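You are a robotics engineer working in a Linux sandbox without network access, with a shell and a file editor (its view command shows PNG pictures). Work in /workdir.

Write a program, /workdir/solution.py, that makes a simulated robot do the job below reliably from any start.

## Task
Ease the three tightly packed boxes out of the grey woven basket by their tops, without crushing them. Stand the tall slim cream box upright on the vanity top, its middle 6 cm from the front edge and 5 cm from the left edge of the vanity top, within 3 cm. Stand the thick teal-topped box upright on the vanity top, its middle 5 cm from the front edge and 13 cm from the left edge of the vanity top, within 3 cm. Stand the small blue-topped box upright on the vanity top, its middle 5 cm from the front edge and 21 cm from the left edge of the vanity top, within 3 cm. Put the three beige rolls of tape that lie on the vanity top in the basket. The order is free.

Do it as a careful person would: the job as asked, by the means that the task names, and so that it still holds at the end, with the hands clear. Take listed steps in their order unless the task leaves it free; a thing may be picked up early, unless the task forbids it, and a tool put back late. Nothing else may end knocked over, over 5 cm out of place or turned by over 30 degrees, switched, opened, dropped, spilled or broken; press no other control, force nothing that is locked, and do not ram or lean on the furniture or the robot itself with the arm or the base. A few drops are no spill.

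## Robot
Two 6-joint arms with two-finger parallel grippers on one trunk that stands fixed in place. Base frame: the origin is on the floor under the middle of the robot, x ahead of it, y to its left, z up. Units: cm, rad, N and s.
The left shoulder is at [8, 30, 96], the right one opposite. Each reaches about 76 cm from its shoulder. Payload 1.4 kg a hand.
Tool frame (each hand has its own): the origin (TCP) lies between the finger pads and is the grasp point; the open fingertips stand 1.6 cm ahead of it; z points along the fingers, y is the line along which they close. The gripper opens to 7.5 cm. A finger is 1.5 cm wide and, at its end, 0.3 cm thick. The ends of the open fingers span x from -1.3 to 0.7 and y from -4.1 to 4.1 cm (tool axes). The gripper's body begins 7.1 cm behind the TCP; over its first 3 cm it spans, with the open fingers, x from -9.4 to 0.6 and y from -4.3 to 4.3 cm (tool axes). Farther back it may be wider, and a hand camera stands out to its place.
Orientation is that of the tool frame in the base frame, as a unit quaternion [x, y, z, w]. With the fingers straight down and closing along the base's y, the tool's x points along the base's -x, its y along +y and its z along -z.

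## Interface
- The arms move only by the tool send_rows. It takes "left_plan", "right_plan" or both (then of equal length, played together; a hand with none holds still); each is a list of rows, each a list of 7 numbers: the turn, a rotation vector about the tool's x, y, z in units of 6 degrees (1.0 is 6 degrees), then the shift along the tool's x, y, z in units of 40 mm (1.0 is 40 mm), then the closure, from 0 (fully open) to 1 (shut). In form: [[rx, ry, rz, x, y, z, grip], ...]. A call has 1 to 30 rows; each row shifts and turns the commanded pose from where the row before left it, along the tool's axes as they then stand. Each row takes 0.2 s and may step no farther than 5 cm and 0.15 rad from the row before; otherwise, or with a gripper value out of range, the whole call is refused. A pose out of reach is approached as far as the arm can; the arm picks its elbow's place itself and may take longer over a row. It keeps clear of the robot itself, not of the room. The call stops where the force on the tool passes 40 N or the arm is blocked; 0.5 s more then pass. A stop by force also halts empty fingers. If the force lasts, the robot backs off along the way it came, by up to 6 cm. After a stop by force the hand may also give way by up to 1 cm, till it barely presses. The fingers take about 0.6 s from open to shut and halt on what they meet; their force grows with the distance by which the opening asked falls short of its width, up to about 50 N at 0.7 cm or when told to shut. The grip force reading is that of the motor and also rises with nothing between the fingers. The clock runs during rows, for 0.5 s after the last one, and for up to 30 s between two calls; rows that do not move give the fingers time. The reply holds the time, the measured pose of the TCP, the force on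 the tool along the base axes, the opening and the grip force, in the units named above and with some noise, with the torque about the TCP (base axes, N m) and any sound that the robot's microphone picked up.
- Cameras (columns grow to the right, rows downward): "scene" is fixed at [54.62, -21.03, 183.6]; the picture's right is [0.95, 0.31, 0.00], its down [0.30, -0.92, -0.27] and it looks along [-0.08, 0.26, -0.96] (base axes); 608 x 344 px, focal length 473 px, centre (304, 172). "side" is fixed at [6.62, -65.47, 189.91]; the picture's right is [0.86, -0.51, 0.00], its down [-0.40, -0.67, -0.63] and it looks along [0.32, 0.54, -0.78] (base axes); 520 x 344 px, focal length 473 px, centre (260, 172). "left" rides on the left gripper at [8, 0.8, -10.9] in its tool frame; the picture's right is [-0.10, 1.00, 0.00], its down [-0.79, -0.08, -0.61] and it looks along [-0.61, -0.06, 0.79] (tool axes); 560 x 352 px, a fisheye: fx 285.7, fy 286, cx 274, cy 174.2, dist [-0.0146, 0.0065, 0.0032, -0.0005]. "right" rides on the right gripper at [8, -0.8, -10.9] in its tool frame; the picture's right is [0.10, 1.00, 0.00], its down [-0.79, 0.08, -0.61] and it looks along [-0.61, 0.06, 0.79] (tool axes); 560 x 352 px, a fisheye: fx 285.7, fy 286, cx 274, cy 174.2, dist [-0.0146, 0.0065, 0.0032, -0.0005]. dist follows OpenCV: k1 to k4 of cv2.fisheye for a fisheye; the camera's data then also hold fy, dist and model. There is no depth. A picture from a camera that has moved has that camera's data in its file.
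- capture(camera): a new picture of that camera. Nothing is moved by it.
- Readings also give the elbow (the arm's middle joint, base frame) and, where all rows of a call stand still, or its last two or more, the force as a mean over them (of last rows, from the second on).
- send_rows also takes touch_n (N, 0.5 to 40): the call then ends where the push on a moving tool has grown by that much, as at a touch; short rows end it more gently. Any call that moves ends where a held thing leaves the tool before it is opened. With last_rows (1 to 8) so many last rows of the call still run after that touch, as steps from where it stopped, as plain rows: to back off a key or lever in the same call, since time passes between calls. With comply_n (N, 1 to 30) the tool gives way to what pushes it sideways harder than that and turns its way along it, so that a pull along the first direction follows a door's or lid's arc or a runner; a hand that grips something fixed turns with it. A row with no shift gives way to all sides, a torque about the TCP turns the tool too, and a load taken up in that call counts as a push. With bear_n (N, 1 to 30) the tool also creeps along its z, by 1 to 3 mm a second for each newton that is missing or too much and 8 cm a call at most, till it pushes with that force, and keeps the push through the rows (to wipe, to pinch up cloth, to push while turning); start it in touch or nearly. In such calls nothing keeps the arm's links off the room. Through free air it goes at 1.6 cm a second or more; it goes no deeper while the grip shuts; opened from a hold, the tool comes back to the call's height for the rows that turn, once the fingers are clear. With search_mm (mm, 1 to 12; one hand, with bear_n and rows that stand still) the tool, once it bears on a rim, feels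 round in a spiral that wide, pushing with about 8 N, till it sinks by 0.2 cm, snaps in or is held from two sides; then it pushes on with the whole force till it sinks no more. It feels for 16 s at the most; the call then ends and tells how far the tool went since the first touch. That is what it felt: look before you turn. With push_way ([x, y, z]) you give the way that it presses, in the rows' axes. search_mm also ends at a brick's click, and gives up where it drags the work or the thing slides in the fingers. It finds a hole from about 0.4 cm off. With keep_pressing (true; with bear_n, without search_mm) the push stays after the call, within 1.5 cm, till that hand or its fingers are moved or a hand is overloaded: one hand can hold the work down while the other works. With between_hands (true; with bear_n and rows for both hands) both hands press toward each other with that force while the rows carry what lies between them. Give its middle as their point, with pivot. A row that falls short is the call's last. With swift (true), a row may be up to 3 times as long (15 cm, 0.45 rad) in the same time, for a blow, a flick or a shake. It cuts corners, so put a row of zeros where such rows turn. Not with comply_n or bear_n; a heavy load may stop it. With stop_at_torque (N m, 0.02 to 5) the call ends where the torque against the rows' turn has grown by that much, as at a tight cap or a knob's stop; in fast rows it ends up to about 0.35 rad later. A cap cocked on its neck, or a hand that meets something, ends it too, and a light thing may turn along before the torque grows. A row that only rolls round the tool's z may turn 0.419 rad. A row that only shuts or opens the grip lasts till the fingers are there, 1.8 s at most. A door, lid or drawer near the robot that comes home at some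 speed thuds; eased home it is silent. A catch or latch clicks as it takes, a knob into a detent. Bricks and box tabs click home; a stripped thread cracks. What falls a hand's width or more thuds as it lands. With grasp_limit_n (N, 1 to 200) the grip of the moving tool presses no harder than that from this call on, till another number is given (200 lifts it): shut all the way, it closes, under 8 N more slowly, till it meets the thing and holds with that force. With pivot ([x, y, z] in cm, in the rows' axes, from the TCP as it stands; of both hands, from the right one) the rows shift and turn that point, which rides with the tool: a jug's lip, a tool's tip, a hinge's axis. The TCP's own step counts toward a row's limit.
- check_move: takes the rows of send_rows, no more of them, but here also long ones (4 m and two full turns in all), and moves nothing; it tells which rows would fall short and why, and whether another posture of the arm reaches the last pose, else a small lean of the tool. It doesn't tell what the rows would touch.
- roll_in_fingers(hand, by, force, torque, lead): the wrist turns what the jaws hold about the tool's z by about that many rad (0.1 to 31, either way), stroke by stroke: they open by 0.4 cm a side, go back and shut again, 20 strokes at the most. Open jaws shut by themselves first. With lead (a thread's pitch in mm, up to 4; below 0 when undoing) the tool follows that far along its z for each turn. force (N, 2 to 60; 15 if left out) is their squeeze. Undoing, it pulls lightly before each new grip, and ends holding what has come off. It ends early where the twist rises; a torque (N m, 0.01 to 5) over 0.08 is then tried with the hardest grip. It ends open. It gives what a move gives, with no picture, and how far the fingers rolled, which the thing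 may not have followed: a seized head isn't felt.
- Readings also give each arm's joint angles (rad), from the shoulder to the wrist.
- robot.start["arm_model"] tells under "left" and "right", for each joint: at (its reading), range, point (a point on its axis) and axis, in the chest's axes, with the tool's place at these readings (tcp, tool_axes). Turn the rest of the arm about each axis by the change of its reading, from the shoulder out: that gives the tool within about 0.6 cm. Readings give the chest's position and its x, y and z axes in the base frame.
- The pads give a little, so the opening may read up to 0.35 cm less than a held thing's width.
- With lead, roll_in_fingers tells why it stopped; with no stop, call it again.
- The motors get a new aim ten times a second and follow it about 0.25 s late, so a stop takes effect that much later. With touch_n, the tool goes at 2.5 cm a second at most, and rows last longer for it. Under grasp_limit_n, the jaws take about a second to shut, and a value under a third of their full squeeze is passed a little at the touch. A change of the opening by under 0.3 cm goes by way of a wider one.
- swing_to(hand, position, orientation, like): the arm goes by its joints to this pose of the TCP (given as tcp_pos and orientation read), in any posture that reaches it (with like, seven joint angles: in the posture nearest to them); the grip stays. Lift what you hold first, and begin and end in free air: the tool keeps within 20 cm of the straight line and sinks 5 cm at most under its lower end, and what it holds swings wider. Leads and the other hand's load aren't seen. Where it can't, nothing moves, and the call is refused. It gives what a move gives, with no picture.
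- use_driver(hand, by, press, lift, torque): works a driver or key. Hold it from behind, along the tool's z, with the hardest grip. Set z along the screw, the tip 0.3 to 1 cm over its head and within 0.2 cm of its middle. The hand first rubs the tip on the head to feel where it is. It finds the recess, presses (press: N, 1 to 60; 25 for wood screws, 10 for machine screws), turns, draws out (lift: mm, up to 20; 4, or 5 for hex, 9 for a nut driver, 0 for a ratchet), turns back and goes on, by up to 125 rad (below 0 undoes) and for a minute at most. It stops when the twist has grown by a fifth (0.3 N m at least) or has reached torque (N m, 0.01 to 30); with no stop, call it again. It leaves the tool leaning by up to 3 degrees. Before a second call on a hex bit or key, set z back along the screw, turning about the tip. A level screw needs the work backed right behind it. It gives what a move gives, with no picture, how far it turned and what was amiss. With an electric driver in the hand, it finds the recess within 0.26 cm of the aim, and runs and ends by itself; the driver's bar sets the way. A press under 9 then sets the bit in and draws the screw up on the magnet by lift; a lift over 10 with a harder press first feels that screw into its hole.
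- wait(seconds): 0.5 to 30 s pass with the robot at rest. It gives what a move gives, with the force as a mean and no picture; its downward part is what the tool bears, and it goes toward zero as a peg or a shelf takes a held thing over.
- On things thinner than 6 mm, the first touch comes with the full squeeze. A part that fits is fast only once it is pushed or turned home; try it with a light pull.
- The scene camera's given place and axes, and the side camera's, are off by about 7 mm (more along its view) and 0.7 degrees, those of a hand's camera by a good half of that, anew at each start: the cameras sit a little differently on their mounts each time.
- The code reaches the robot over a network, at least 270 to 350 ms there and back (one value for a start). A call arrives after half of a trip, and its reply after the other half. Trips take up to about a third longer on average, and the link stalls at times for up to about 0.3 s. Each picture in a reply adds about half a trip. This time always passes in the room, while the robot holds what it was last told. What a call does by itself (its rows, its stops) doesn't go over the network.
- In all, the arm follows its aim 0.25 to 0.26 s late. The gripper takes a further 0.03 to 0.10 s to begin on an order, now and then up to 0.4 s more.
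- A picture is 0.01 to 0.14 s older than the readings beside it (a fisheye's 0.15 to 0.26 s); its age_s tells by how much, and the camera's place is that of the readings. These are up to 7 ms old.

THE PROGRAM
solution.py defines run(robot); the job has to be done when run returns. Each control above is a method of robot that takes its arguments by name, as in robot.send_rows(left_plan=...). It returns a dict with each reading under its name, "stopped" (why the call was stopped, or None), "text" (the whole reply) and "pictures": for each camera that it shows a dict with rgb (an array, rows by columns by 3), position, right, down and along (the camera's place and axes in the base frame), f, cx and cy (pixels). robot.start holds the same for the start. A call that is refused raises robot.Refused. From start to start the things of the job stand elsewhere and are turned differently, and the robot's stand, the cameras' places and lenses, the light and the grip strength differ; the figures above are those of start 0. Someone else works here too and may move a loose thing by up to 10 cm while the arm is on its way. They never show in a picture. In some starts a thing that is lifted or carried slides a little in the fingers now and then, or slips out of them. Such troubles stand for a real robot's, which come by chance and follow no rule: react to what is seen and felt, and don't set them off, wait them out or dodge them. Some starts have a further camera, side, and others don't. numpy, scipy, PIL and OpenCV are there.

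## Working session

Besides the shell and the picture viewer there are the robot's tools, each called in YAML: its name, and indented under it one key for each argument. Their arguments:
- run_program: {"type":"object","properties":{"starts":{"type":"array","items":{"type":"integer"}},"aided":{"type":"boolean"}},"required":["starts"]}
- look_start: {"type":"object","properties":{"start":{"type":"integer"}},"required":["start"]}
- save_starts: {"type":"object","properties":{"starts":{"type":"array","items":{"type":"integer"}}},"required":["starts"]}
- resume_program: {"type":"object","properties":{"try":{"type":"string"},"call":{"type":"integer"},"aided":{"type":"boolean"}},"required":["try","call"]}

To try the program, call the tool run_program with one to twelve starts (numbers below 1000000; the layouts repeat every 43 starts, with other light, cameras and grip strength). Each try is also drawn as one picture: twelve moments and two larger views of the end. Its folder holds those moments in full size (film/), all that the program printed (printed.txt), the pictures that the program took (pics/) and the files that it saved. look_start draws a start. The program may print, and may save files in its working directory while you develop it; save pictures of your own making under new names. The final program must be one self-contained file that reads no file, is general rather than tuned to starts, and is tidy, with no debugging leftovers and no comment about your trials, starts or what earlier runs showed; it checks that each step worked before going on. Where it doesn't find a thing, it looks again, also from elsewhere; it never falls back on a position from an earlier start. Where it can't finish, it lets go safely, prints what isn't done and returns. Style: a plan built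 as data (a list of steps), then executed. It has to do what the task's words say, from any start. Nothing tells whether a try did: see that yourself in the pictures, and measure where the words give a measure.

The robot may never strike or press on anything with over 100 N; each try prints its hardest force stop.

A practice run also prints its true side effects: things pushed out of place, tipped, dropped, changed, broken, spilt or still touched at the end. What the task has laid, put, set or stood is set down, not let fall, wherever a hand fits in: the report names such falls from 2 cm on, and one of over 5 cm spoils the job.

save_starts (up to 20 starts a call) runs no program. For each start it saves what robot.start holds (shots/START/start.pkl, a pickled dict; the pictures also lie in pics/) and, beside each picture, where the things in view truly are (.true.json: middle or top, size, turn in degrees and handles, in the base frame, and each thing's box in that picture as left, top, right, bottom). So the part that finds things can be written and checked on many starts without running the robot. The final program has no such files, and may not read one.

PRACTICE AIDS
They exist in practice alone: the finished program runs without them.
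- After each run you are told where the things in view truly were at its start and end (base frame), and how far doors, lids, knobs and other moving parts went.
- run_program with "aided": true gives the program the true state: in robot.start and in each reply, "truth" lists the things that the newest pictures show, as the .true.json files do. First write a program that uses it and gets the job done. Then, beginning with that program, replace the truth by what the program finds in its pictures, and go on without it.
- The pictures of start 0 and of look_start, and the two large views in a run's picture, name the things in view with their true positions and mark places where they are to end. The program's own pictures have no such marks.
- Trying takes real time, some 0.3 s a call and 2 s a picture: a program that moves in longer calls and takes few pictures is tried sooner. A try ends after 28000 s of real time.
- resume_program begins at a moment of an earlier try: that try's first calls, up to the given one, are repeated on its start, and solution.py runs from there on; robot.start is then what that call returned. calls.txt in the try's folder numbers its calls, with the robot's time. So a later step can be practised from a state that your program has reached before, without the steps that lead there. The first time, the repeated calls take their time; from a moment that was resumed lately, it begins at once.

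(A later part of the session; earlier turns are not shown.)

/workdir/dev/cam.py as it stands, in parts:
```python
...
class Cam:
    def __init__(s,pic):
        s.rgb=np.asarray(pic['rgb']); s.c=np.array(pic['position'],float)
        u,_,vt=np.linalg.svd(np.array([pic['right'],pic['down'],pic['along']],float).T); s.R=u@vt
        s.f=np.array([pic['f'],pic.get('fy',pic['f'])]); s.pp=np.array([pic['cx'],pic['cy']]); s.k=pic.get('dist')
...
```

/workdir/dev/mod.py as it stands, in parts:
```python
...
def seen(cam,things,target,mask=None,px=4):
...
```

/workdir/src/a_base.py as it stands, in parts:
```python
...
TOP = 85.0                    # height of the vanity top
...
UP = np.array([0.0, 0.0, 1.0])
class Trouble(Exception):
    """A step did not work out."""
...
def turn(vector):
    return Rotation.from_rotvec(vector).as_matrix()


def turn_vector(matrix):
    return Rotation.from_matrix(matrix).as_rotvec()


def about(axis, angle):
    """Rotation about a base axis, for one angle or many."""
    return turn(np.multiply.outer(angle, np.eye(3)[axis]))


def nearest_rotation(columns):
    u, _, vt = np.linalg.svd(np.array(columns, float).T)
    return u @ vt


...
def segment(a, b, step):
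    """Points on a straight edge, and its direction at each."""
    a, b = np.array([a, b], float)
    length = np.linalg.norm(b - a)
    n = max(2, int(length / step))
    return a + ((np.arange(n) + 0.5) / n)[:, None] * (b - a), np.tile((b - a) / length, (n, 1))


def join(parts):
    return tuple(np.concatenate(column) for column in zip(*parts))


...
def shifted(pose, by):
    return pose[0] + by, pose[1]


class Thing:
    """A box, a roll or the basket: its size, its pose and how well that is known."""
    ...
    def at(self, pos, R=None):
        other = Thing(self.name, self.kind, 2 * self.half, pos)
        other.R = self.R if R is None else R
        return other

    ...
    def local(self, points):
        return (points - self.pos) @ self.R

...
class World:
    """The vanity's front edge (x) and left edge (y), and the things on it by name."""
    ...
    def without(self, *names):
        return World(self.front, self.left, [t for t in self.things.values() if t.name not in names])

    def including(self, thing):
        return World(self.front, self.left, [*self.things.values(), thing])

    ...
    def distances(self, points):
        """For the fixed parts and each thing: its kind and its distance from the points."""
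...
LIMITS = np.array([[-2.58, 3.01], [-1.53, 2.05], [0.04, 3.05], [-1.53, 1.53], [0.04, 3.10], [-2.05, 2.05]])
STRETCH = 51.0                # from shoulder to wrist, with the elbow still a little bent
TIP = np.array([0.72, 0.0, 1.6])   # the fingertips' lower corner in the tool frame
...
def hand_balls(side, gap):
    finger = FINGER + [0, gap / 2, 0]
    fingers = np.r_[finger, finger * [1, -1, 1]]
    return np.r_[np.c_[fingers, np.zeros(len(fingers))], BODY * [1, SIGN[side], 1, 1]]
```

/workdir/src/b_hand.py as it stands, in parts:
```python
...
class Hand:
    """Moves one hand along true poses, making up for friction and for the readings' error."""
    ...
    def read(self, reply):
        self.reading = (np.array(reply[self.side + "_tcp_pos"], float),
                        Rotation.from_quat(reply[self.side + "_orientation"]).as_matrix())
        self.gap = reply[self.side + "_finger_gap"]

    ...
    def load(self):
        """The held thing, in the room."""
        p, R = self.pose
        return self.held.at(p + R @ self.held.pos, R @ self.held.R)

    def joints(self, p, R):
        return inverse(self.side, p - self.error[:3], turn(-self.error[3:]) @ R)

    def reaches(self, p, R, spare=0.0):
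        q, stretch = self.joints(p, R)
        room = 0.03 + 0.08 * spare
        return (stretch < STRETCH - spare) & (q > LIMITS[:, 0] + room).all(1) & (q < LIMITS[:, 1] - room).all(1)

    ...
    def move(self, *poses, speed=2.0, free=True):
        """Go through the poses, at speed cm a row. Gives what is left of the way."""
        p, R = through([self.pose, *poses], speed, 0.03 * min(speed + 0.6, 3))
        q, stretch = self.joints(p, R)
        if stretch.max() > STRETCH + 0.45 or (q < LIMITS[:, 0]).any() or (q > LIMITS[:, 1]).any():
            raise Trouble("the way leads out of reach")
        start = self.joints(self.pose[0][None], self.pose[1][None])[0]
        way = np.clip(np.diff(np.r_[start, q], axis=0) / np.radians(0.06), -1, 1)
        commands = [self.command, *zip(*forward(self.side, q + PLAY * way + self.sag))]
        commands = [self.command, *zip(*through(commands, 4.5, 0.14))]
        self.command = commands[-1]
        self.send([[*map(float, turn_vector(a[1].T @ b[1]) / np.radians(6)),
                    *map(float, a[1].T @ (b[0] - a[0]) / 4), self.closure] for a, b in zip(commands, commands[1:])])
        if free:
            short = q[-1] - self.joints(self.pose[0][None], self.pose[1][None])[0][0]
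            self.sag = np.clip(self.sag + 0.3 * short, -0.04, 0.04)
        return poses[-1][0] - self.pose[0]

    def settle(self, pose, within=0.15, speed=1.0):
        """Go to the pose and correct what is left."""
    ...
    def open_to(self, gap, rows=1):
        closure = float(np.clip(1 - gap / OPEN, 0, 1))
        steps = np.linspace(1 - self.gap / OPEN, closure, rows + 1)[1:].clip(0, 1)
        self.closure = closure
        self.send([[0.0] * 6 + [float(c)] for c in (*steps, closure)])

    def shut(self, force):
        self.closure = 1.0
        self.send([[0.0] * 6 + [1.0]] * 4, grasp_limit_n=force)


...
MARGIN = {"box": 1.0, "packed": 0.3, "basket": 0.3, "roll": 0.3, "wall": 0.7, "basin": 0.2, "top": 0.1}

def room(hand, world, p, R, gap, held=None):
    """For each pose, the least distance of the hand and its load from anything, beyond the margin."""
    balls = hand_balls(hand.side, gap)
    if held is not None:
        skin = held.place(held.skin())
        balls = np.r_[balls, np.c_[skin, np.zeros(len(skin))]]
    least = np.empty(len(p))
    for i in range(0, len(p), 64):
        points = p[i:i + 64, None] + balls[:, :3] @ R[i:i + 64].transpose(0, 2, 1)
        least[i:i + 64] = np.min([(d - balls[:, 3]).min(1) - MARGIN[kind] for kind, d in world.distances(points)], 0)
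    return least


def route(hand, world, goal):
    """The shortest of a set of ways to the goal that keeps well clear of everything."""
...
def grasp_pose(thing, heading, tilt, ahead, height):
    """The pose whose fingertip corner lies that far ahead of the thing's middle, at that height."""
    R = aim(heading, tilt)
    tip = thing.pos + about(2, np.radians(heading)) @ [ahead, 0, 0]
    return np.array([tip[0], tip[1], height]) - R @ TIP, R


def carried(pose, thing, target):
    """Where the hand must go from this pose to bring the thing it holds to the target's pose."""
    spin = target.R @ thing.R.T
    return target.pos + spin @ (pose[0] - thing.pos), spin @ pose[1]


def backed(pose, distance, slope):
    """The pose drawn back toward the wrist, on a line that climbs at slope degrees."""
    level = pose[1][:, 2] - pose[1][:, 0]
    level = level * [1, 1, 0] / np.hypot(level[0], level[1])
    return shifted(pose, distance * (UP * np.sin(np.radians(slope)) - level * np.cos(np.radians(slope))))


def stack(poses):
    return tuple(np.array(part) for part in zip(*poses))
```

```bash
cd /workdir/src && cat > c_see.py <<'E'

# ---------------------------------------------------------------- pictures

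def sample(image, uv):
    """The image's values at many pixel positions; zero outside it."""
    flat = np.nan_to_num(uv.reshape(-1, 2), nan=-99).clip(-99, 9999).astype(np.float32)
    padded = np.concatenate([flat, np.zeros((-len(flat) % 1024, 2), np.float32)]).reshape(-1, 1024, 2)
    values = cv2.remap(image, padded, None, cv2.INTER_LINEAR, borderMode=cv2.BORDER_CONSTANT)
    return values.reshape(-1, *image.shape[2:])[:len(flat)].reshape(*uv.shape[:-1], *image.shape[2:])


class View:
    """One picture with its lens, its camera's pose and its colour edges."""

    def __init__(self, picture):
        self.rgb = np.asarray(picture["rgb"])
        self.pose = (np.array(picture["position"], float),
                     nearest_rotation([picture["right"], picture["down"], picture["along"]]))
        self.focal = np.array([picture["f"], picture.get("fy", picture["f"])])
        self.centre = np.array([picture["cx"], picture["cy"]])
        self.fisheye = picture.get("dist") if picture.get("model") == "fisheye" else None
        self.free = np.ones(self.rgb.shape[:2], np.float32)   # zero where the hand is in the way
        image = cv2.GaussianBlur(np.sqrt(self.rgb.astype(np.float32) / 255 + 0.02), (0, 0), 0.9)
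        image = np.dstack([image.mean(2), 1.5 * np.diff(image, axis=2)])
        self.gx = cv2.Sobel(image, cv2.CV_32F, 1, 0, scale=1 / 8)
        self.gy = cv2.Sobel(image, cv2.CV_32F, 0, 1, scale=1 / 8)
        xx, yy, xy = (self.gx ** 2).sum(2), (self.gy ** 2).sum(2), (self.gx * self.gy).sum(2)
        self.grain = max(float(np.sqrt(np.percentile(xx + yy, 35))), 0.0012)
        self.lie = cv2.GaussianBlur(np.dstack([xx - yy, 2 * xy]) / (xx + yy + (4 * self.grain) ** 2)[..., None], (0, 0), 0.8)

    def pixels(self, points, pose=None):
        eye, R = pose or self.pose
        v = (points - eye) @ R
        if self.fisheye is None:
            return self.centre + self.focal * v[..., :2] / v[..., 2:]
        r = np.hypot(v[..., 0], v[..., 1]) + 1e-9
        angle = np.arctan2(r, v[..., 2])
        bent = angle * np.polyval([*self.fisheye[::-1], 1], angle ** 2)
        return self.centre + self.focal * v[..., :2] * (bent / r)[..., None]

    def edges(self, points, directions, pose=None):
        """Where edge points show, and the edge's normal in the picture at each."""
        uv = self.pixels(points, pose)
        d = self.pixels(points + 0.02 * directions, pose) - uv
        d /= np.linalg.norm(d, axis=-1, keepdims=True) + 1e-12
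        return uv, np.stack([d[..., 1], -d[..., 0]], -1)

    def match(self, uv, normal):
        """From -1 to 1: how well the picture has edges with these normals at these places."""
        lie = sample(self.lie, uv)
        nx, ny = normal[..., 0], normal[..., 1]
        return (lie[..., 0] * (nx ** 2 - ny ** 2) + lie[..., 1] * 2 * nx * ny) * sample(self.free, uv)

    def nearest_edges(self, uv, normal, reach):
        """How far along its normal each point is from a fitting edge, and how clear that edge is."""
        steps = np.arange(-reach - 1, reach + 1.01, 0.5)
        along = np.c_[-normal[:, 1], normal[:, 0]]
        where = (uv[:, None, None] + steps[:, None, None] * normal[:, None, None]
                 + np.array([-1.5, 0, 1.5])[:, None] * along[:, None, None])
        gx, gy = sample(self.gx, where).mean(2), sample(self.gy, where).mean(2)
        across, lengthwise = (np.linalg.norm(gx * d[:, None, :1] + gy * d[:, None, 1:], axis=2) for d in (normal, along))
        before, here, after = across[:, :-2], across[:, 1:-1], across[:, 2:]
        clear = np.maximum(here - 1.5 * lengthwise[:, 1:-1] - self.grain, 0)
        clear = clear / (clear + 5 * self.grain) * ((here > before) & (here >= after))
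        best = np.argmax(clear * np.exp(-(steps[1:-1] / reach) ** 2), 1)
        before, here, after, clear = (a[np.arange(len(uv)), best] for a in (before, here, after, clear))
        peak = np.clip(0.25 * (before - after) / np.minimum(before - 2 * here + after, -1e-9), -0.25, 0.25)
        return steps[1:-1][best] + peak, clear

    def fit(self, edges_of, x, doubt, reaches, blur=2.0):
        """Adjust the numbers x, zero but for their doubt, till edges_of(x) lie on the picture's edges."""
        doubt, unit = np.array(doubt, float), np.eye(len(x))
        for reach in reaches:
            uv, normal = edges_of(x)
            offset, clear = self.nearest_edges(uv, normal, reach)
            slope = np.stack([((edges_of(x + 0.01 * doubt * e)[0] - uv) * normal).sum(1) * 100 for e in unit], 1)
            step = np.zeros(len(x))
            for _ in range(5):
                weight = clear / (1 + ((offset - slope @ step) / (0.3 * reach)) ** 2) / blur ** 2
                firmness = slope.T @ (slope * weight[:, None]) + unit
                step = np.linalg.solve(firmness, slope.T @ (weight * offset) - x / doubt)
            x = x + step * doubt
        return x, doubt * np.sqrt(np.diag(np.linalg.inv(firmness)))

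    def visible(self, thing, others, spacing=4.0):
        """The thing's edges that this picture can show, in the thing's frame."""
        eye = self.pose[0]
        points, directions = outline(thing, eye, spacing * np.linalg.norm(thing.pos - eye) / self.focal[0])
        shown = self.shows(thing.place(points), [t for t in others if t.name != thing.name])
        return points[shown], directions[shown]

    def shows(self, points, things):
        eye, R = self.pose
        shown = ((points - eye) @ R[:, 2] > 1) & (sample(self.free, self.pixels(points)) > 0.99)
        for thing in things:
            shown &= ~hides(thing, eye, points)
        return shown


def seen_half(thing):
    """Half the size that shows; the basket's size counts the bumps of its weave."""
    return thing.half - ([0.2, 0.07, 0.02] if thing.kind == "basket" else 0)


def hides(thing, eye, points):
    """Which points the thing hides from the eye."""
    half = seen_half(thing) - 0.03
    slabs = [(-half, half)]
    if thing.kind == "basket":
        slabs = [(-half, np.where(e, BASKET_WALL - half, half)) for e in np.eye(3)]
        slabs += [(np.where(e, half - BASKET_WALL, -half), half) for e in np.eye(3)[:2]]
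    origin, rays = thing.local(eye), (points - eye) @ thing.R + 1e-9
    end = 1 - 0.15 / np.linalg.norm(rays, axis=1)
    hidden = np.zeros(len(points), bool)
    for low, high in slabs:
        a, b = (low - origin) / rays, (high - origin) / rays
        near, far = np.minimum(a, b).max(1), np.maximum(a, b).min(1)
        if thing.kind == "roll":
            a, b = (rays[:, :2] ** 2).sum(1), rays[:, :2] @ origin[:2]
            root = np.sqrt(np.maximum(b * b - a * (origin[:2] @ origin[:2] - half[0] ** 2), 0))
            near, far = np.maximum(near, (-b - root) / a), np.minimum(far, (-b + root) / a)
        hidden |= (near < far) & (near < end) & (far > 0)
    return hidden


def outline(thing, eye, step):
    """Points and directions of the edges that the thing itself does not hide, in its own frame."""
    half, parts = seen_half(thing), []
    if thing.kind == "roll":
        origin = thing.local(eye)
        face = half[2] if origin[2] > 0 else -half[2]
        for radius, z in ((half[0], face), (ROLL_HOLE, face), (half[0], -face)):
            a = np.linspace(0, 2 * np.pi, max(12, int(6.3 * radius / step)), endpoint=False)
            parts.append((np.c_[radius * np.cos(a), radius * np.sin(a), z + 0 * a], np.c_[-np.sin(a), np.cos(a), 0 * a]))
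        spread = np.arccos(min(1.0, half[0] / (np.hypot(origin[0], origin[1]) + 1e-9)))
        for a in np.arctan2(origin[1], origin[0]) + np.array([-spread, spread]):
            rim = half[0] * np.array([np.cos(a), np.sin(a)])
            parts.append(segment([*rim, 0.2 - half[2]], [*rim, half[2] - 0.2], step))
    else:
        for axis, u, v in itertools.product(range(3), (-1, 1), (-1, 1)):
            middle, reach = np.roll([0, u, v], axis) * half, np.eye(3)[axis] * (half - 0.15)
            parts.append(segment(middle - reach, middle + reach, step))
    points, directions = join(parts)
    shown = ~hides(thing, eye, thing.place(points))
    return points[shown], directions[shown]


def lattice(*axes):
    """All combinations of values from -reach to reach, for pairs of reach and step."""
    ranges = [np.arange(-round(reach / step), round(reach / step) + 1) * step for reach, step in axes]
    return np.stack(np.meshgrid(*ranges, indexing="ij"), -1).reshape(-1, len(axes))


# ---------------------------------------------------------------- the hand's camera

MOUNT = (np.array([8.0, 0.8, -10.91]),
         nearest_rotation([[-0.0982, 0.9952, 0.0], [-0.787, -0.0777, -0.6122], [-0.6092, -0.06, 0.7908]]))
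# The open fingers' outline as that camera has it, in the tool frame: inner and outer edge of each, and a slide.
FINGER_EDGES = [np.array(line) for line in (
    [[-4.07, 3.75, -3.23], [-2.8, 3.75, -1.04], [-1.73, 3.75, 0.7], [-0.74, 3.75, 1.8], [-0.18, 3.75, 1.86]],
    [[0.73, 3.91, 1.01], [0.74, 4.35, -1.41], [0.65, 5.94, -5.0], [0.53, 6.05, -6.95]],
    [[-4.65, -3.75, -4.44], [-2.93, -3.75, -1.9], [-1.58, -3.75, 0.07], [-0.41, -3.75, 1.36], [0.47, -3.75, 1.39]],
    [[0.74, -4.0, 0.97], [0.81, -4.37, -1.47], [0.89, -5.99, -5.58], [0.82, -6.05, -6.19]],
    [[0.66, 2.48, -6.4], [0.67, 0.44, -6.4]])]


def nudged(pose, change):
    return pose[0] + change[:3], turn(change[3:]) @ pose[1]


def find_mount(view):
    """The camera's true pose on the hand, from how it shows the open fingers, and how well that fits."""
    points, directions = join([segment(a, b, 0.2) for line in FINGER_EDGES for a, b in zip(line, line[1:])])
    shifts = lattice((1.3, 0.1), (1.0, 0.1), (1.4, 0.2))
    normal = view.edges(points[::2], directions[::2], MOUNT)[1]
    scores = view.match(view.pixels(points[::2] - shifts[:, None], MOUNT), normal).mean(1)
    change, _ = view.fit(lambda x: view.edges(points, directions, nudged(MOUNT, x)), np.r_[shifts[scores.argmax()], 0, 0, 0],
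                         [0.4] * 3 + [0.005] * 3, (4, 3, 2, 2), blur=1.0)
    mount = nudged(MOUNT, change)
    return mount, view.match(*view.edges(points, directions, mount)).mean()


def mask_hand(view, mount, gap):
    """Leave out of the view the hand itself and the lens's dark corners."""
    inward = np.array([0, (OPEN - gap) / 2, 0])
    shapes = [np.r_[[[-5.5, 3.75, -5.6]], *FINGER_EDGES[:2], [[-4, 6.05, -7.6], [-7, 4, -9]]] - inward,
              np.r_[[[-5.5, -3.75, -5.6]], *FINGER_EDGES[2:4], [[0.8, -6.05, -7], [-4, -6.05, -7.6], [-7, -4, -9]]] + inward,
              np.array([[0.66, 6, -6.4], [0.66, 0.1, -6.4], [-5, 0.1, -7.5], [-5, 6, -7.5]]) - inward,
              np.array([[-1.4, 4.4, -9.5], [-1.4, 4.4, -7.1], [-1.4, -4.4, -7.1], [-1.4, -4.4, -9.5], [-6, -4.4, -12], [-6, 4.4, -12]])]
    rows, columns = np.indices(view.free.shape)
    hidden = (np.hypot(columns - view.centre[0], rows - view.centre[1]) > 300).astype(np.uint8)
    for shape in shapes:
        rim = np.concatenate([np.linspace(a, b, 6) for a, b in zip(shape, np.roll(shape, -1, 0))])
        cv2.fillPoly(hidden, [np.round(view.pixels(rim, mount)).astype(np.int32)], 1)
    hidden[[0, -1]] = hidden[:, [0, -1]] = 1
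    view.free = 1 - cv2.dilate(hidden, np.ones((9, 9), np.uint8)).astype(np.float32)


def camera_pose(hand, change=np.zeros(6)):
    p, R = nudged(hand.pose, change)
    return p + R @ hand.mount[0], R @ hand.mount[1]


def correct(hand, change):
    hand.error = np.r_[hand.error[:3] + change[:3], turn_vector(turn(change[3:]) @ turn(hand.error[3:]))]


def room_edges(view, things):
    """All visible edges of these things, in the room's frame."""
    parts = [(thing, *view.visible(thing, things)) for thing in things]
    return join([(thing.place(points), directions @ thing.R.T) for thing, points, directions in parts])


def first_bearing(hand, view, things):
    """Find the hand's error roughly, while nothing is known of it."""
    view.pose = camera_pose(hand)
    points, directions = (part[::2] for part in room_edges(view, things))
    eye, R = view.pose
    best = (-1.0, None)
    for depth, spin in lattice((1.5, 1.5), (0.09, 0.03)):
        spins = turn(lattice((0.15, 0.007), (0.15, 0.007)) @ R[:, :2].T) @ turn(spin * R[:, 2])
        place = eye + depth * R[:, 2]
        normal = view.edges(points, directions, (place, turn(spin * R[:, 2]) @ R))[1]
        scores = view.match(view.pixels((points - place) @ spins + eye), normal).mean(1)
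        if scores.max() > best[0]:
            best = (scores.max(), place, spins[scores.argmax()])
    score, place, spin = best
    p = hand.pose[0]
    correct(hand, np.r_[place - p - spin @ (eye - p), turn_vector(spin)])
    return score


def register(hand, view, world, doubt=(0.35, 0.015)):
    """Match a picture of the hand's camera to the model; correct the hand's error and the things' poses.

    Gives for each thing in view how well its edges were found.
    """
    view.pose = camera_pose(hand)
    things = list(world.things.values())
    blockers = things + ([hand.load] if hand.held else [])
    parts = {thing.name: view.visible(thing, blockers) for thing in things}
    things = [thing for thing in things if len(parts[thing.name][0]) >= 12]
    if not things:
        return {}

    def edges_of(x):
        moved = [t.at(t.pos + [dx, dy, 0], about(2, dyaw) @ t.R) for t, (dx, dy, dyaw) in zip(things, x[6:].reshape(-1, 3))]
        points, directions = join([(t.place(parts[t.name][0]), parts[t.name][1] @ t.R.T) for t in moved])
        return view.edges(points, directions, camera_pose(hand, x[:6]))

    x = np.zeros(6 + 3 * len(things))
    points = np.concatenate([thing.place(parts[thing.name][0]) for thing in things])[::2]
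    shifts = lattice((1.0, 0.1), (1.0, 0.1), (0.6, 0.3)) @ view.pose[1].T
    scores = view.match(view.pixels(points - shifts[:, None]), edges_of(x)[1][::2]).mean(1)
    x[:3] = shifts[np.argmax(scores - 0.04 * (shifts ** 2).sum(1))]
    pose = camera_pose(hand, x[:6])
    doubts = [doubt[0]] * 3 + [doubt[1]] * 3
    for i, thing in enumerate(things):
        points, directions = parts[thing.name]
        shifts = np.c_[lattice((1.5, 0.1), (1.5, 0.1)), np.zeros(31 * 31)]
        uv, normal = view.edges(thing.place(points), directions @ thing.R.T, pose)
        scores = view.match(view.pixels(thing.place(points) + shifts[:, None], pose), normal).mean(1)
        far = np.linalg.norm(shifts, axis=1)
        if len(points) >= 40 and scores.max() > max(0.3, scores[far < 0.25].max() + 0.08):
            x[6 + 3 * i:8 + 3 * i] = shifts[scores.argmax(), :2]
            thing.doubt = max(thing.doubt, 1.5 * far[scores.argmax()])
        doubts += [thing.doubt, thing.doubt, 1e-4 if thing.kind == "roll" else 0.08 * thing.doubt]
    x, left = view.fit(edges_of, x, doubts, (6, 4, 3, 2, 2))
    found = view.match(*edges_of(x))
    counts = np.cumsum([len(parts[thing.name][0]) for thing in things])[:-1]
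    scores = {}
    for thing, (dx, dy, dyaw), spread, part in zip(things, x[6:].reshape(-1, 3), left[6:].reshape(-1, 3), np.split(found, counts)):
        scores[thing.name] = part.sum() / (len(part) + 8)
        if scores[thing.name] > 0.2:
            thing.pos, thing.R = thing.pos + [dx, dy, 0], about(2, dyaw) @ thing.R
            thing.doubt = max(0.12, spread[:2].max())
    if max(scores.values()) > 0.25:
        correct(hand, x[:6])
    view.pose = camera_pose(hand)
    return scores

E
cat > e_job.py <<'E'

# ---------------------------------------------------------------- the steps

GRIP_FORCE = {"cream": 12, "teal": 14, "blue": 10, "roll": 15}
SEEN = 0.25   # how well a thing's edges must match for it to count as seen


def heading_of(box):
    return (np.degrees(box.yaw) + 90) % 180 - 90


class Job:
    def __init__(self, robot):
        self.robot = robot
        self.hand, self.other = Hand(robot, "left"), Hand(robot, "right")
        self.world = None
        self.dropped_at = []

    def view(self, camera):
        return View(self.robot.capture(camera=camera)["pictures"][camera])

    def look(self):
        hand = self.hand
        view = self.view(hand.side)
        mask_hand(view, hand.mount, hand.gap)
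        return register(hand, view, self.world)

    def travel(self, goal, speed=2.5):
        self.hand.move(*route(self.hand, self.world, goal), speed=speed)

    def prepare(self):
        self.other.move((np.array([28.0, -40.0, 96.0]), aim(0, 0)), speed=3)
        self.world = survey(self)
        hand, basket = self.hand, self.world["basket"]
        hand.move((np.array([28.0, min(hand.pose[0][1], self.world.left), 100.0]), aim(0, 5)), speed=3)
        hand.move((np.array([self.world.front - 9, basket.pos[1] - 3, 105.0]), aim(0, 45)), speed=3)
        view = self.view(hand.side)
        hand.mount, fit = find_mount(view)
        mask_hand(view, hand.mount, hand.gap)
        score = first_bearing(hand, view, list(self.world.things.values()))
        register(hand, view, self.world, doubt=(1.0, 0.04))

    def close_in(self, name, grasp_of, gap, slope):
        """Go to the grasp, looking on the way and following the thing as it is seen."""
        hand = self.hand
        self.travel(backed(grasp_of(self.world[name]), 5.5, slope))
        hand.open_to(gap)
        for distance in (5.5, 2.5, 0.0):
            for _ in range(3):
                hand.settle(backed(grasp_of(self.world[name]), distance, slope), 0.12 if distance == 0 else 0.25)
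                if self.look().get(name, 0) < SEEN:
                    raise Trouble(f"the {name} is not where it was")
                if np.linalg.norm(backed(grasp_of(self.world[name]), distance, slope)[0] - hand.pose[0]) < 0.2 + 0.15 * distance:
                    break

    def take(self, name, force):
        hand, thing = self.hand, self.world[name]
        hand.shut(force)
        if abs(hand.gap - 2 * thing.half[1] + 0.15) > 0.55:
            raise Trouble(f"the fingers missed the {name}")
        p, R = hand.pose
        hand.held = thing.at((thing.pos - p) @ R * [1, 0, 1], R.T @ thing.R)
        self.world = self.world.without(name)

    def check_hold(self):
        if self.hand.gap < 2 * self.hand.held.half[1] - 0.8:
            raise Trouble(f"the {self.hand.held.name} slipped out")

    def plan_box(self, box, target):
        hand, others = self.hand, self.world.without(box.name)
        width = 2 * box.half[1]
        lift = UP * (self.world["basket"].top + 2.2 - (box.top - 2 * box.half[2]))
        best = (-np.inf, None)
        for tilt, ahead, depth in itertools.product(range(30, 82, 3), (0.5, -0.7, -1.9), (3.0, 2.4, 1.7, 1.1)):
            grasp = grasp_pose(box, heading_of(box), tilt, ahead, box.top - depth)
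            place = carried(grasp, box, target)
            taking = stack([grasp, backed(grasp, 2.5, 45), backed(grasp, 5.5, 45)])
            leaving = stack([place, backed(place, 2.5, 45), backed(place, 5.5, 45)])
            if not hand.reaches(*join([taking, leaving, stack([shifted(grasp, lift), shifted(place, lift)])]), 0.7).all():
                continue
            spare = min(room(hand, others, *taking, width + 1.8).min(), room(hand, others, *leaving, width + 1.2).min())
            score = min(spare, 0.05) * 3 + min(spare, 1.0) * 0.2 + 0.15 * depth + 0.08 * ahead - 0.003 * tilt
            if score > best[0]:
                best = (score, (tilt, ahead, depth, lift), spare)
        if best[1] is None or best[2] < -0.6:
            raise Trouble(f"there is no way to grasp the {box.name} box")
        return best[1]

    def stand_box(self, name, front, left):
        hand, box = self.hand, self.world[name]
        target = box.at([self.world.front + front, self.world.left - left, TOP + box.half[2]], np.eye(3))
        tilt, ahead, depth, lift = self.plan_box(box, target)
        width = 2 * box.half[1]
        self.close_in(name, lambda b: grasp_pose(b, heading_of(b), tilt, ahead, b.top - depth), width + 1.8, 45)
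        self.take(name, GRIP_FORCE[name])
        sag, start = hand.sag.copy(), hand.pose
        for part in (0.12, 0.5, 1.0):
            hand.move(shifted(start, part * lift), speed=0.8)
            self.check_hold()
        self.look()
        hand.settle(shifted(start, lift), 0.3)
        options = [shifted(start, lift + side * start[1][:, 1]) for side in (0, -0.8, 0.8)]
        clear = options[np.argmax(room(hand, self.world, *stack(options), hand.gap, hand.held).round(1))]
        basket = self.world["basket"]
        out = basket.local(hand.load.pos)[0] + basket.half[0] + box.half[0] + 1.2
        hand.move(clear, shifted(clear, -out * basket.R[:, 0]), speed=1.2)
        self.check_hold()
        self.travel(shifted(carried(hand.pose, hand.load, target), 2.0 * UP), speed=1.2)
        self.check_hold()
        self.look()
        place = carried(hand.pose, hand.load, target)
        hand.settle(shifted(place, 1.0 * UP), 0.25)
        for below in np.arange(0.0, 3.0, 0.4):
            if hand.move(shifted(place, -below * UP), speed=0.4, free=False)[2] < -0.55:
                break
        else:
            raise Trouble(f"the {name} box met no ground")
        self.check_hold()
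        hand.sag = sag
        hand.move(hand.pose, free=False)
        stood = hand.load
        self.world = self.world.including(box.at([*stood.pos[:2], target.pos[2]], about(2, stood.yaw)))
        hand.held = None
        hand.open_to(width + 1.2, rows=3)
        hand.move(backed(hand.pose, 5.5, 45), speed=1.0)
        if self.look().get(name, 0) < SEEN:
            raise Trouble(f"the {name} box is not standing where it was set")

    def plan_roll(self, roll):
        hand, others = self.hand, self.world.without(roll.name)
        choices = list(itertools.product(range(-60, 41, 5), range(20, 76, 5)))
        p, R = stack([grasp_pose(roll, heading, tilt, 0.2, TOP + 0.35) for heading, tilt in choices])
        ways = [stack([backed(pose, distance, 65) for pose in zip(p, R)]) for distance in (0, 2.5, 5.5)]
        usable = np.flatnonzero(np.all([hand.reaches(*way, 0.7) for way in ways], 0))
        if not len(usable):
            return -np.inf, None
        spare = np.min([room(hand, others, p[usable], R[usable], 6.3, low=True) for p, R in ways], 0)
        headings, tilts = np.array(choices)[usable].T
        best = np.argmax(np.minimum(spare, 1.0) - 0.006 * np.abs(tilts - 50) - 0.002 * np.abs(headings + 10))
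        return spare[best], choices[usable[best]]

    def plan_drop(self):
        """The lowest pose in the basket that the hand can reach with the roll, and the slope of the way there."""
        hand, basket = self.hand, self.world["basket"]
        options = []
        for (x, y), heading, tilt in itertools.product(lattice((1.7, 1.7), (2.4, 0.8)), range(-30, 31, 6), range(30, 81, 5)):
            R = aim(heading, tilt)
            spot = basket.place(np.array([x, y, 0.0]))
            cost = 1.5 * np.arccos(min(1.0, abs((R @ hand.held.R)[2, 2])))
            cost += sum(0.25 * max(0, 4 - np.linalg.norm(spot[:2] - before[:2])) for before in self.dropped_at)
            options.append((spot - R @ hand.held.pos, R, cost))
        p, R, cost = stack(options)
        best = (np.inf, None)
        for height in np.arange(TOP + 2.2 + 1.2 * len(self.dropped_at), basket.top + 9, 0.6):
            if height > best[0]:
                break
            low = p + (height - basket.pos[2]) * UP
            usable = np.flatnonzero(hand.reaches(low, R, 0.7) & (height + cost < best[0]))
            for rise in (0, max(2.0, basket.top + 2.8 - height), 1.5, 3.5):
                if len(usable):
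                    usable = usable[hand.reaches(low[usable] + rise * UP, R[usable], 0.5)]
                if len(usable):
                    usable = usable[room(hand, self.world, low[usable] + rise * UP, R[usable], 5.9, hand.held) > 0.3]
            if len(usable):
                i = usable[cost[usable].argmin()]
                best = (height + cost[i], (low[i], R[i]), max(2.0, basket.top + 2.8 - height))
        if best[1] is None:
            raise Trouble("the hand cannot get to the basket")
        return best[1:]

    def stow_roll(self):
        hand = self.hand
        plans = {name: self.plan_roll(self.world[name]) for name in ROLLS if name in self.world.things}
        name = max(plans, key=lambda n: plans[n][0])
        spare, (heading, tilt) = plans[name]
        self.close_in(name, lambda r: grasp_pose(r, heading, tilt, 0.2, TOP + 0.35), 6.3 + min(max(spare - 0.4, 0), 0.8), 65)
        self.take(name, GRIP_FORCE["roll"])
        hand.move(backed(hand.pose, 4.0, 75), speed=1.0)
        self.check_hold()
        low, rise = self.plan_drop()
        self.travel(shifted(low, rise * UP), speed=1.8)
        self.check_hold()
        self.look()
        low, rise = self.plan_drop()
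        self.travel(shifted(low, rise * UP), speed=1.0)
        hand.settle(shifted(low, rise * UP), 0.2)
        hand.move(low, speed=0.7)
        self.check_hold()
        self.dropped_at.append(hand.load.pos)
        hand.held = None
        hand.open_to(5.9, rows=2)
        hand.move(shifted(low, rise * UP), speed=1.0)

    def finish(self):
        self.travel((np.array([self.world.front - 14, self.world["basket"].pos[1] - 3, 106.0]), aim(0, 45)))


PLAN = [("prepare",), ("stand_box", "cream", 6.5, 5.7), ("stand_box", "teal", 4.7, 11.8), ("stand_box", "blue", 4.6, 19.8),
        ("stow_roll",), ("stow_roll",), ("stow_roll",), ("finish",)]


def run(robot):
    job = Job(robot)
    for action, *arguments in PLAN:
        try:
            getattr(job, action)(*arguments)
        except Trouble as trouble:
            print("not done:", action, arguments, trouble)
            job.view("scene"); job.look()
            return
E
cat > d_find.py <<'E'

def survey(job):
    truth = job.robot.start["truth"]
    v = [x for x in truth if 'vanity' in x['name']][0]['top']
    return World(v[0] - 14, v[1] + 11.5, dev_things(truth))

E
cat > z_dev.py <<'E'

# ======== development logging ========
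import pickle, copy, time, traceback
NAMES={'scent refill box':'cream','cotton buds box':'teal','gauze box':'blue','woven basket':'basket'}
def dev_things(truth):
    out=[];k=0
    for x in truth:
        n=NAMES.get(x['name'])
        if n=='basket': out.append(Thing(n,'basket',BASKET,x['centre'],np.radians(x['yaw']+90)))
        elif n: out.append(Thing(n,'box',BOXES[n],x['centre'],np.radians(x['yaw'])))
        elif 'tape roll' in x['name']: k+=1; out.append(Thing(f'roll {k}','roll',ROLL,x['centre']))
    return out
LOG=[]; LAST={}; OUT=[]
def say(*a): OUT.append(' '.join(str(x) for x in a))
def fmt(v,n=1): return '['+' '.join(f'{x:.{n}f}' for x in v)+']'
class Spy:
    def __init__(s,r): s.r=r; s.t=0; s.truth=r.start.get('truth'); s.job=None; s.note(r.start)
    def __getattr__(s,n): return getattr(s.r,n)
    def note(s,d):
        s.t=d.get('time_s',s.t)
        if 'heard' in d.get('text',''): say('   HEARD',s.t,d['text'][d['text'].index('heard'):][:60].split('\n')[0])
        if d.get('truth') and d.get('pictures'):
            s.truth=d['truth']
            for x in d['truth']:
                n=NAMES.get(x['name'])
                if 'tape roll' in x['name']:
                    rs=[k for k in LAST if k.startswith('r')]; c=np.array(x['centre'])
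                    near=[k for k in rs if np.linalg.norm(LAST[k][0]-c)<0.3]
                    if not near: LAST[f'r{len(LAST)}']=(c,0,0); s.t and say('      ~roll',x['centre'],x['tilt'])
                elif n:
                    now=(np.array(x['centre']),x['yaw'],x['tilt'])
                    if n in LAST and (np.linalg.norm(LAST[n][0]-now[0])>.25 or abs(LAST[n][1]-now[1])>2 or abs(LAST[n][2]-now[2])>1): say('      ~'+n,x['centre'],x['yaw'],x['tilt']); LAST[n]=now
                    LAST.setdefault(n,now)
    def send_rows(s,**k):
        d=s.r.send_rows(**k); s.note(d)
        if d['stopped']: say('   STOP',d['text'][:300])
        return d
    def capture(s,camera):
        d=s.r.capture(camera=camera); s.note(d); j=s.job; h=j.hand
        LOG.append(dict(cam=camera,pic=d['pictures'][camera],truth=d.get('truth'),t=s.t,step=getattr(j,'dev_step',None),
            hand=copy.deepcopy(dict(error=h.error,mount=h.mount,reading=h.reading,gap=h.gap,held=h.held and h.held.__dict__)),
            world=j.world and (j.world.front,j.world.left,copy.deepcopy([t.__dict__ for t in j.world.things.values()]))))
        return d
def wrap(cls,name,post=None,pre=None):
    f=getattr(cls,name)
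    def g(self,*a,**k):
        pre and pre(self,*a,**k); t=time.process_time()
        try: r=f(self,*a,**k)
        except Trouble as e: say('   TROUBLE in',name,e); raise
        post and post(self,r,time.process_time()-t,*a,**k); return r
    setattr(cls,name,g)
def _init(j,r,t,robot): robot.job=j
wrap(Job,'__init__',_init)
def _look(j,r,t,*a,**k):
    tr=dev_things(j.robot.truth or []); s=''
    for n,v in r.items():
        th=j.world.things.get(n); c=[x for x in tr if th and x.kind==th.kind and (x.kind=='roll' or x.name==n)]
        e=min((th.pos-x.pos for x in c),key=np.linalg.norm)[:2] if c else []
        s+=f' {n[0]+n[-1]}:{v:.2f}{fmt(e)}'
    say(f'  look#{len(LOG)-1} t{j.robot.t:.0f} at',fmt(j.hand.pose[0]),'err',fmt(j.hand.error[:3]),fmt(np.degrees(j.hand.error[3:])),s)
wrap(Job,'look',_look)
def _step(n):
    def f(j,*a,**k): j.dev_step=(n,*a); say('==',n,*a,f't{j.robot.t:.0f}')
    return f
for _n in ('prepare','stand_box','stow_roll','finish'): wrap(Job,_n,pre=_step(_n))
wrap(Job,'plan_box',lambda j,r,t,*a,**k:say('  plan_box',r[:3],f'{t:.1f}s'))
wrap(Job,'plan_roll',lambda j,r,t,roll,*a,**k:say('  plan_roll',roll.name,fmt(roll.pos),round(float(r[0]),2),r[1],f'{t:.1f}s'))
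wrap(Job,'plan_drop',lambda j,r,t,*a,**k:say('  plan_drop',fmt(r[0][0]-j.world['basket'].pos*[1,1,0]),'az %.0f tilt %.0f'%(np.degrees(np.arctan2(r[0][1][1,2],r[0][1][0,2])),np.degrees(np.arccos(-r[0][1][2,2]))),f'{t:.1f}s'))
wrap(Job,'take',lambda j,r,t,*a,**k:say('  take',a[0],'gap',j.hand.gap))
def _move(h,r,t,*a,**k):
    if h.side=='left' and (np.linalg.norm(r)>.45 or DEV_ALL): say('    move',fmt(a[-1][0]),'left',fmt(r,2),'gap',h.gap,k)
DEV_ALL=False
wrap(Hand,'move',_move)
_run=run
def run(robot):
    spy=Spy(robot)
    try: _run(spy)
    except Exception: say(traceback.format_exc()); print(traceback.format_exc()[-900:])
    finally:
        say('end t',spy.t); pickle.dump(LOG,open('log.pkl','wb')); open('log.txt','w').write('\n'.join(OUT)+'\n')
E
python - <<'E'
import re
s=open('b_hand.py').read()
s=s.replace('''def room(hand, world, p, R, gap, held=None):
    """For each pose, the least distance of the hand and its load from anything, beyond the margin."""''','''def room(hand, world, p, R, gap, held=None, low=False):
    """For each pose, the least distance of the hand and its load from anything, beyond the margin.

    With low, the fingertips are meant to come close to the vanity top.
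    """''')
s=s.replace('''        least[i:i + 64] = np.min([(d - balls[:, 3]).min(1) - MARGIN[kind] for kind, d in world.distances(points)], 0)''','''        least[i:i + 64] = np.min([((d - balls[:, 3]).min(1) - MARGIN[kind]) * (6 if low and kind == "top" else 1)
                                  for kind, d in world.distances(points)], 0)''')
open('b_hand.py','w').write(s)
E
cat > ../mk.sh <<'E'
#!/bin/sh
cd /workdir/src; if [ "$1" = final ]; then cat a_*.py b_*.py c_*.py d_*.py e_*.py > ../solution.py; else cat a_*.py b_*.py c_*.py d_*.py e_*.py z_dev.py > ../solution.py; fi; python -c "
import ast;ast.parse(open('/workdir/solution.py').read())"
E
chmod +x ../mk.sh; ../mk.sh
cat > /tmp/t1.py <<'E'
import sys; sys.path.insert(0,'/workdir'); from solution import *
import solution as S, json
class R:
    pass
for s in (2,18,24,4,12):
    r=R(); r.start=pickle.load(open(f'/workdir/shots/{s}/start.pkl','rb')); r.start['truth']=json.load(open(f'/workdir/shots/{s}/pics/000_scene.true.json'))['things']
    j=Job(r); j.world=survey(j); w=j.world; S.OUT.clear()
    for _,n,a,b in PLAN[1:4]:
        t=w[n].at([w.front+a,w.left-b,TOP+w[n].half[2]],np.eye(3)); j.plan_box(w[n],t); w=j.world=w.including(t)
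    for n in ROLLS[::-1]:
        sp,(h,t)=j.plan_roll(w[n]); p,Rr=grasp_pose(w[n],h,t,.2,TOP+.35); j.hand.held=w[n].at((w[n].pos-p)@Rr,Rr.T); w=j.world=w.without(n)
        low,rise=j.plan_drop(); j.dropped_at.append(low[0])
    print(s,w.front,w.left); print('\n'.join(S.OUT))
E
python /tmp/t1.py
```

```text
2 52.0 25.0
  plan_box (75, 0.5, 3.0) 0.2s
  plan_box (69, -1.9, 3.0) 0.3s
  plan_box (72, 0.5, 1.1) 0.3s
  plan_roll roll 3 [54.6 -13.3 85.8] 1.27 (-15, 50) 0.1s
  plan_drop [-2.5 -1.9 95.3] az 18 tilt 65 12.5s
  plan_roll roll 2 [54.7 -3.5 85.8] 1.08 (-10, 50) 0.2s
  plan_drop [-2.5 -1.9 95.3] az 18 tilt 65 9.9s
  plan_roll roll 1 [60.5 -2.5 85.8] 0.3 (5, 65) 0.2s
  plan_drop [0.7 -2.1 95.6] az 24 tilt 80 7.6sTraceback (most recent call last):
  File "/tmp/t1.py", line 9, in <module>
    t=w[n].at([w.front+a,w.left-b,TOP+w[n].half[2]],np.eye(3)); j.plan_box(w[n],t); w=j.world=w.including(t)
                                                                ~~~~~~~~~~^^^^^^^^
  File "/workdir/solution.py", line 958, in g
    try: r=f(self,*a,**k)
           ~^^^^^^^^^^^^^
  File "/workdir/solution.py", line 786, in plan_box
    raise Trouble(f"there is no way to grasp the {box.name} box")
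solution.Trouble: there is no way to grasp the teal box
```

```bash
cd /workdir/src && sed -i 's/^STRETCH = 51.0 /STRETCH = 51.2 /' a_base.py && sed -i 's/STRETCH + 0.45/STRETCH + 0.3/' b_hand.py && sed -i 's/), 0.7).all/), 0.5).all/; s/reaches(\*way, 0.7)/reaches(*way, 0.5)/; s/reaches(low, R, 0.7)/reaches(low, R, 0.5)/' e_job.py && ../mk.sh; cat > /tmp/t2.py <<'E'
import sys; sys.path.insert(0,'/workdir'); from solution import *
import solution as S, json
np.set_printoptions(precision=1,suppress=True,linewidth=150)
class R:
    pass
for s in (18,12,24):
    r=R(); r.start=pickle.load(open(f'/workdir/shots/{s}/start.pkl','rb')); r.start['truth']=json.load(open(f'/workdir/shots/{s}/pics/000_scene.true.json'))['things']
    j=Job(r); j.world=survey(j); w=j.world; print(s,w.front,w.left)
    for (_,n,a,b),dep in zip(PLAN[1:4],(2.7,3,1.1)):
        box=w[n]; t=box.at([w.front+a,w.left-b,TOP+w[n].half[2]],np.eye(3))
        for ah in (0.5,-1.9):
          o=[]
          for tilt in (45,55,65,75,85):
            g=grasp_pose(box,0,tilt,ah,box.top-dep); P=stack([g,shifted(g,10.6*UP)]); o.append(f'{tilt}:{j.hand.joints(*P)[1]}')
          print(' ',n,ah,*o)
        w=w.including(t)
E
python /tmp/t2.py
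```

```text
18 57.0 30.0
  cream 0.5 45:[59.2 64.7] 55:[54.9 60.3] 65:[50.8 55.9] 75:[47.2 51.9] 85:[44.3 48.3]
  cream -1.9 45:[57.2 62.9] 55:[52.9 58.4] 65:[48.7 54.1] 75:[45.1 50. ] 85:[42.2 46.4]
  teal 0.5 45:[56.6 61.7] 55:[52.2 57.2] 65:[48.2 52.9] 75:[44.8 48.9] 85:[42.2 45.5]
  teal -1.9 45:[54.5 59.7] 55:[50.1 55.2] 65:[46.1 50.9] 75:[42.6 46.9] 85:[39.9 43.4]
  blue 0.5 45:[57.4 61.9] 55:[53.2 57.5] 65:[49.4 53.4] 75:[46.3 49.6] 85:[44.  46.5]
  blue -1.9 45:[55.3 60. ] 55:[51.1 55.6] 65:[47.3 51.4] 75:[44.1 47.6] 85:[41.8 44.4]
12 57.0 20.0
  cream 0.5 45:[63.3 68.5] 55:[59.2 64.2] 65:[55.2 60. ] 75:[51.8 56.1] 85:[49.  52.7]
  cream -1.9 45:[61.4 66.8] 55:[57.3 62.5] 65:[53.3 58.3] 75:[49.8 54.3] 85:[47.1 50.9]
  teal 0.5 45:[60.  64.9] 55:[55.9 60.5] 65:[52.  56.4] 75:[48.7 52.5] 85:[46.2 49.3]
  teal -1.9 45:[58. 63.] 55:[53.9 58.7] 65:[50.  54.5] 75:[46.6 50.6] 85:[44.1 47.3]
  blue 0.5 45:[62.1 66.3] 55:[58.1 62.1] 65:[54.5 58.1] 75:[51.5 54.5] 85:[49.3 51.6]
  blue -1.9 45:[60.2 64.5] 55:[56.2 60.3] 65:[52.6 56.3] 75:[49.5 52.7] 85:[47.3 49.7]
24 52.0 15.0
  cream 0.5 45:[61.4 66.8] 55:[57.3 62.6] 65:[53.5 58.4] 75:[50.  54.5] 85:[47.2 51. ]
  cream -1.9 45:[59.6 65.1] 55:[55.6 61. ] 65:[51.7 56.8] 75:[48.2 52.9] 85:[45.4 49.4]
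  teal 0.5 45:[57.7 62.7] 55:[53.6 58.5] 65:[49.8 54.3] 75:[46.4 50.5] 85:[43.9 47.2]
  teal -1.9 45:[55.8 61. ] 55:[51.7 56.8] 65:[47.9 52.6] 75:[44.5 48.7] 85:[42.  45.4]
  blue 0.5 45:[60.3 64.6] 55:[56.5 60.6] 65:[52.9 56.7] 75:[49.9 53.1] 85:[47.7 50.1]
  blue -1.9 45:[58.5 63. ] 55:[54.7 59. ] 65:[51.1 55. ] 75:[48.1 51.4] 85:[45.9 48.3]
```

```bash
cd /workdir/src && cat > /tmp/t2.py <<'E'
import sys; sys.path.insert(0,'/workdir'); from solution import *
import solution as S, json
np.set_printoptions(precision=1,suppress=True,linewidth=150)
class R:
    pass
def who(w,pose,gap):
    b=hand_balls('left',gap); P=pose[0]+b[:,:3]@pose[1].T; names=['top','wall','basin',*w.things]
    o=[((d-b[:,3]).min().round(1),n,b[(d-b[:,3]).argmin(),:3]) for n,(k,d) in zip(names,w.distances(P))]; o.sort(key=lambda x:x[0]); return ' '.join(f'{a} {n} {c}' for a,n,c in o[:2])
for s in (18,12):
    r=R(); r.start=pickle.load(open(f'/workdir/shots/{s}/start.pkl','rb')); r.start['truth']=json.load(open(f'/workdir/shots/{s}/pics/000_scene.true.json'))['things']
    j=Job(r); j.world=survey(j); w=j.world; print(s,w.front,w.left)
    for (_,n,a,b),dep in zip(PLAN[1:4],(2.7,2.4,1.1)):
        box=w[n]; t=box.at([w.front+a,w.left-b,TOP+w[n].half[2]],np.eye(3))
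        for tilt,ah in ((55,0.5),(70,.5),(70,-1.9),(80,-.7)):
            g=grasp_pose(box,0,tilt,ah,box.top-dep); o=w.without(n)
            print(' ',n,tilt,ah,'|',who(o,g,2*box.half[1]+1.8),'|',who(o,carried(g,box,t),2*box.half[1]+1.2))
        w=w.including(t)
E
python /tmp/t2.py
```

```text
18 57.0 30.0
  cream 55 0.5 | 0.7 teal [0.7 2.4 1.6] 5.7 blue [ 0.7 -2.4  1.6] | 0.5 wall [ 0.7  4.4 -7.1] 3.9 teal [-0.8 -2.4  1.6]
  cream 70 0.5 | 0.7 teal [0.7 2.4 1.6] 5.7 blue [ 0.7 -2.4  1.6] | 0.5 wall [ 0.7  4.4 -7.1] 4.2 teal [-0.4 -2.4  1.6]
  cream 70 -1.9 | 0.7 teal [0.7 2.4 1.6] 5.7 blue [ 0.7 -2.4  1.6] | 0.5 wall [ 0.7  4.4 -5.2] 6.2 teal [-0.8 -2.4  1.6]
  cream 80 -0.7 | 0.7 teal [0.7 2.4 1.6] 5.7 blue [ 0.7 -2.4  1.6] | 0.5 wall [ 0.7  4.4 -6.2] 5.3 teal [-0.  -2.4  1.6]
  teal 55 0.5 | -0.2 cream [ 0.7  5.8 -7.1] 3.4 blue [ 0.7 -3.8  1.6] | 0.2 cream [-1.4  4.4 -3.7] 5.5 wall [ 0.7  5.5 -7.1]
  teal 70 0.5 | -0.1 cream [ 0.7  5.8 -7.1] 3.4 blue [ 0.7 -3.8  1.6] | 0.5 cream [ 0.1  4.1 -2.2] 5.5 wall [ 0.7  5.5 -5.8]
  teal 70 -1.9 | -0.1 cream [ 0.7  5.8 -7.1] 3.4 blue [ 0.7 -3.8  1.6] | 1.0 cream [0.7 3.6 0.8] 5.7 wall [ 0.7  5.5 -5.2]
  teal 80 -0.7 | -0.1 cream [ 0.7  5.8 -7.1] 3.4 blue [ 0.7 -3.8  1.6] | 0.9 cream [-0.   3.8 -0.7] 5.5 wall [ 0.7  5.5 -5.2]
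  blue 55 0.5 | 0.3 basket [ 0.7 -2.1  1.6] 1.3 teal [ 0.7  4.4 -7.1] | 1.4 teal [ 0.7  4.1 -5.2] 4.0 basket [-0.8  1.8  1.6]
  blue 70 0.5 | 0.3 basket [ 0.7 -2.1  1.6] 1.4 teal [ 0.7  4.4 -7.1] | 1.8 teal [ 0.7  3.8 -4.5] 4.4 basket [-0.8  1.8  1.6]
  blue 70 -1.9 | 0.3 basket [ 0.7 -2.1  1.6] 1.4 teal [ 0.7  4.4 -7.1] | 2.8 teal [ 0.7  2.8 -2.2] 6.7 basket [-0.8  1.8  1.6]
  blue 80 -0.7 | 0.3 basket [ 0.7 -2.1  1.6] 1.4 teal [ 0.7  4.4 -7.1] | 2.4 teal [ 0.7  3.1 -3. ] 5.8 basket [-0.4  1.8  1.6]
12 57.0 20.0
  cream 55 0.5 | 0.7 teal [0.7 2.4 1.6] 5.7 blue [ 0.7 -2.4  1.6] | 0.5 wall [ 0.7  4.4 -7.1] 4.9 teal [-0.8 -2.4  1.6]
  cream 70 0.5 | 0.7 teal [0.7 2.4 1.6] 5.7 blue [ 0.7 -2.4  1.6] | 0.5 wall [ 0.7  4.4 -7.1] 5.1 teal [-0.4 -2.4  1.6]
  cream 70 -1.9 | 0.7 teal [0.7 2.4 1.6] 5.7 blue [ 0.7 -2.4  1.6] | 0.5 wall [ 0.7  4.4 -5.2] 6.9 teal [-0.8 -2.4  1.6]
  cream 80 -0.7 | 0.7 teal [0.7 2.4 1.6] 5.7 blue [ 0.7 -2.4  1.6] | 0.5 wall [ 0.7  4.4 -6.2] 6.1 teal [-0.  -2.4  1.6]
  teal 55 0.5 | 1.4 cream [ 0.7  5.8 -7.1] 3.4 blue [ 0.7 -3.8  1.6] | 0.2 cream [-1.4  4.4 -3.7] 5.5 wall [ 0.7  5.5 -7.1]
  teal 70 0.5 | 1.4 cream [ 0.7  5.8 -7.1] 3.4 blue [ 0.7 -3.8  1.6] | 0.5 cream [ 0.1  4.1 -2.2] 5.5 wall [ 0.7  5.5 -5.8]
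  teal 70 -1.9 | 1.4 cream [ 0.7  5.8 -7.1] 3.4 blue [ 0.7 -3.8  1.6] | 1.0 cream [0.7 3.6 0.8] 5.7 wall [ 0.7  5.5 -5.2]
  teal 80 -0.7 | 1.4 cream [ 0.7  5.8 -7.1] 3.4 blue [ 0.7 -3.8  1.6] | 0.9 cream [-0.   3.8 -0.7] 5.5 wall [ 0.7  5.5 -5.2]
  blue 55 0.5 | 0.3 basket [ 0.7 -2.1  1.6] 2.8 teal [ 0.7  4.4 -7.1] | 1.4 teal [ 0.7  4.1 -5.2] 4.0 basket [-0.8  1.8  1.6]
  blue 70 0.5 | 0.3 basket [ 0.7 -2.1  1.6] 2.8 teal [ 0.7  4.4 -7.1] | 1.8 teal [ 0.7  3.8 -4.5] 4.4 basket [-0.8  1.8  1.6]
  blue 70 -1.9 | 0.3 basket [ 0.7 -2.1  1.6] 2.8 teal [ 0.7  4.4 -7.1] | 2.8 teal [ 0.7  2.8 -2.2] 6.7 basket [-0.8  1.8  1.6]
  blue 80 -0.7 | 0.3 basket [ 0.7 -2.1  1.6] 1.9 top [  8.7   0.8 -11.9] | 2.4 teal [ 0.7  3.1 -3. ] 5.8 basket [-0.4  1.8  1.6]
```

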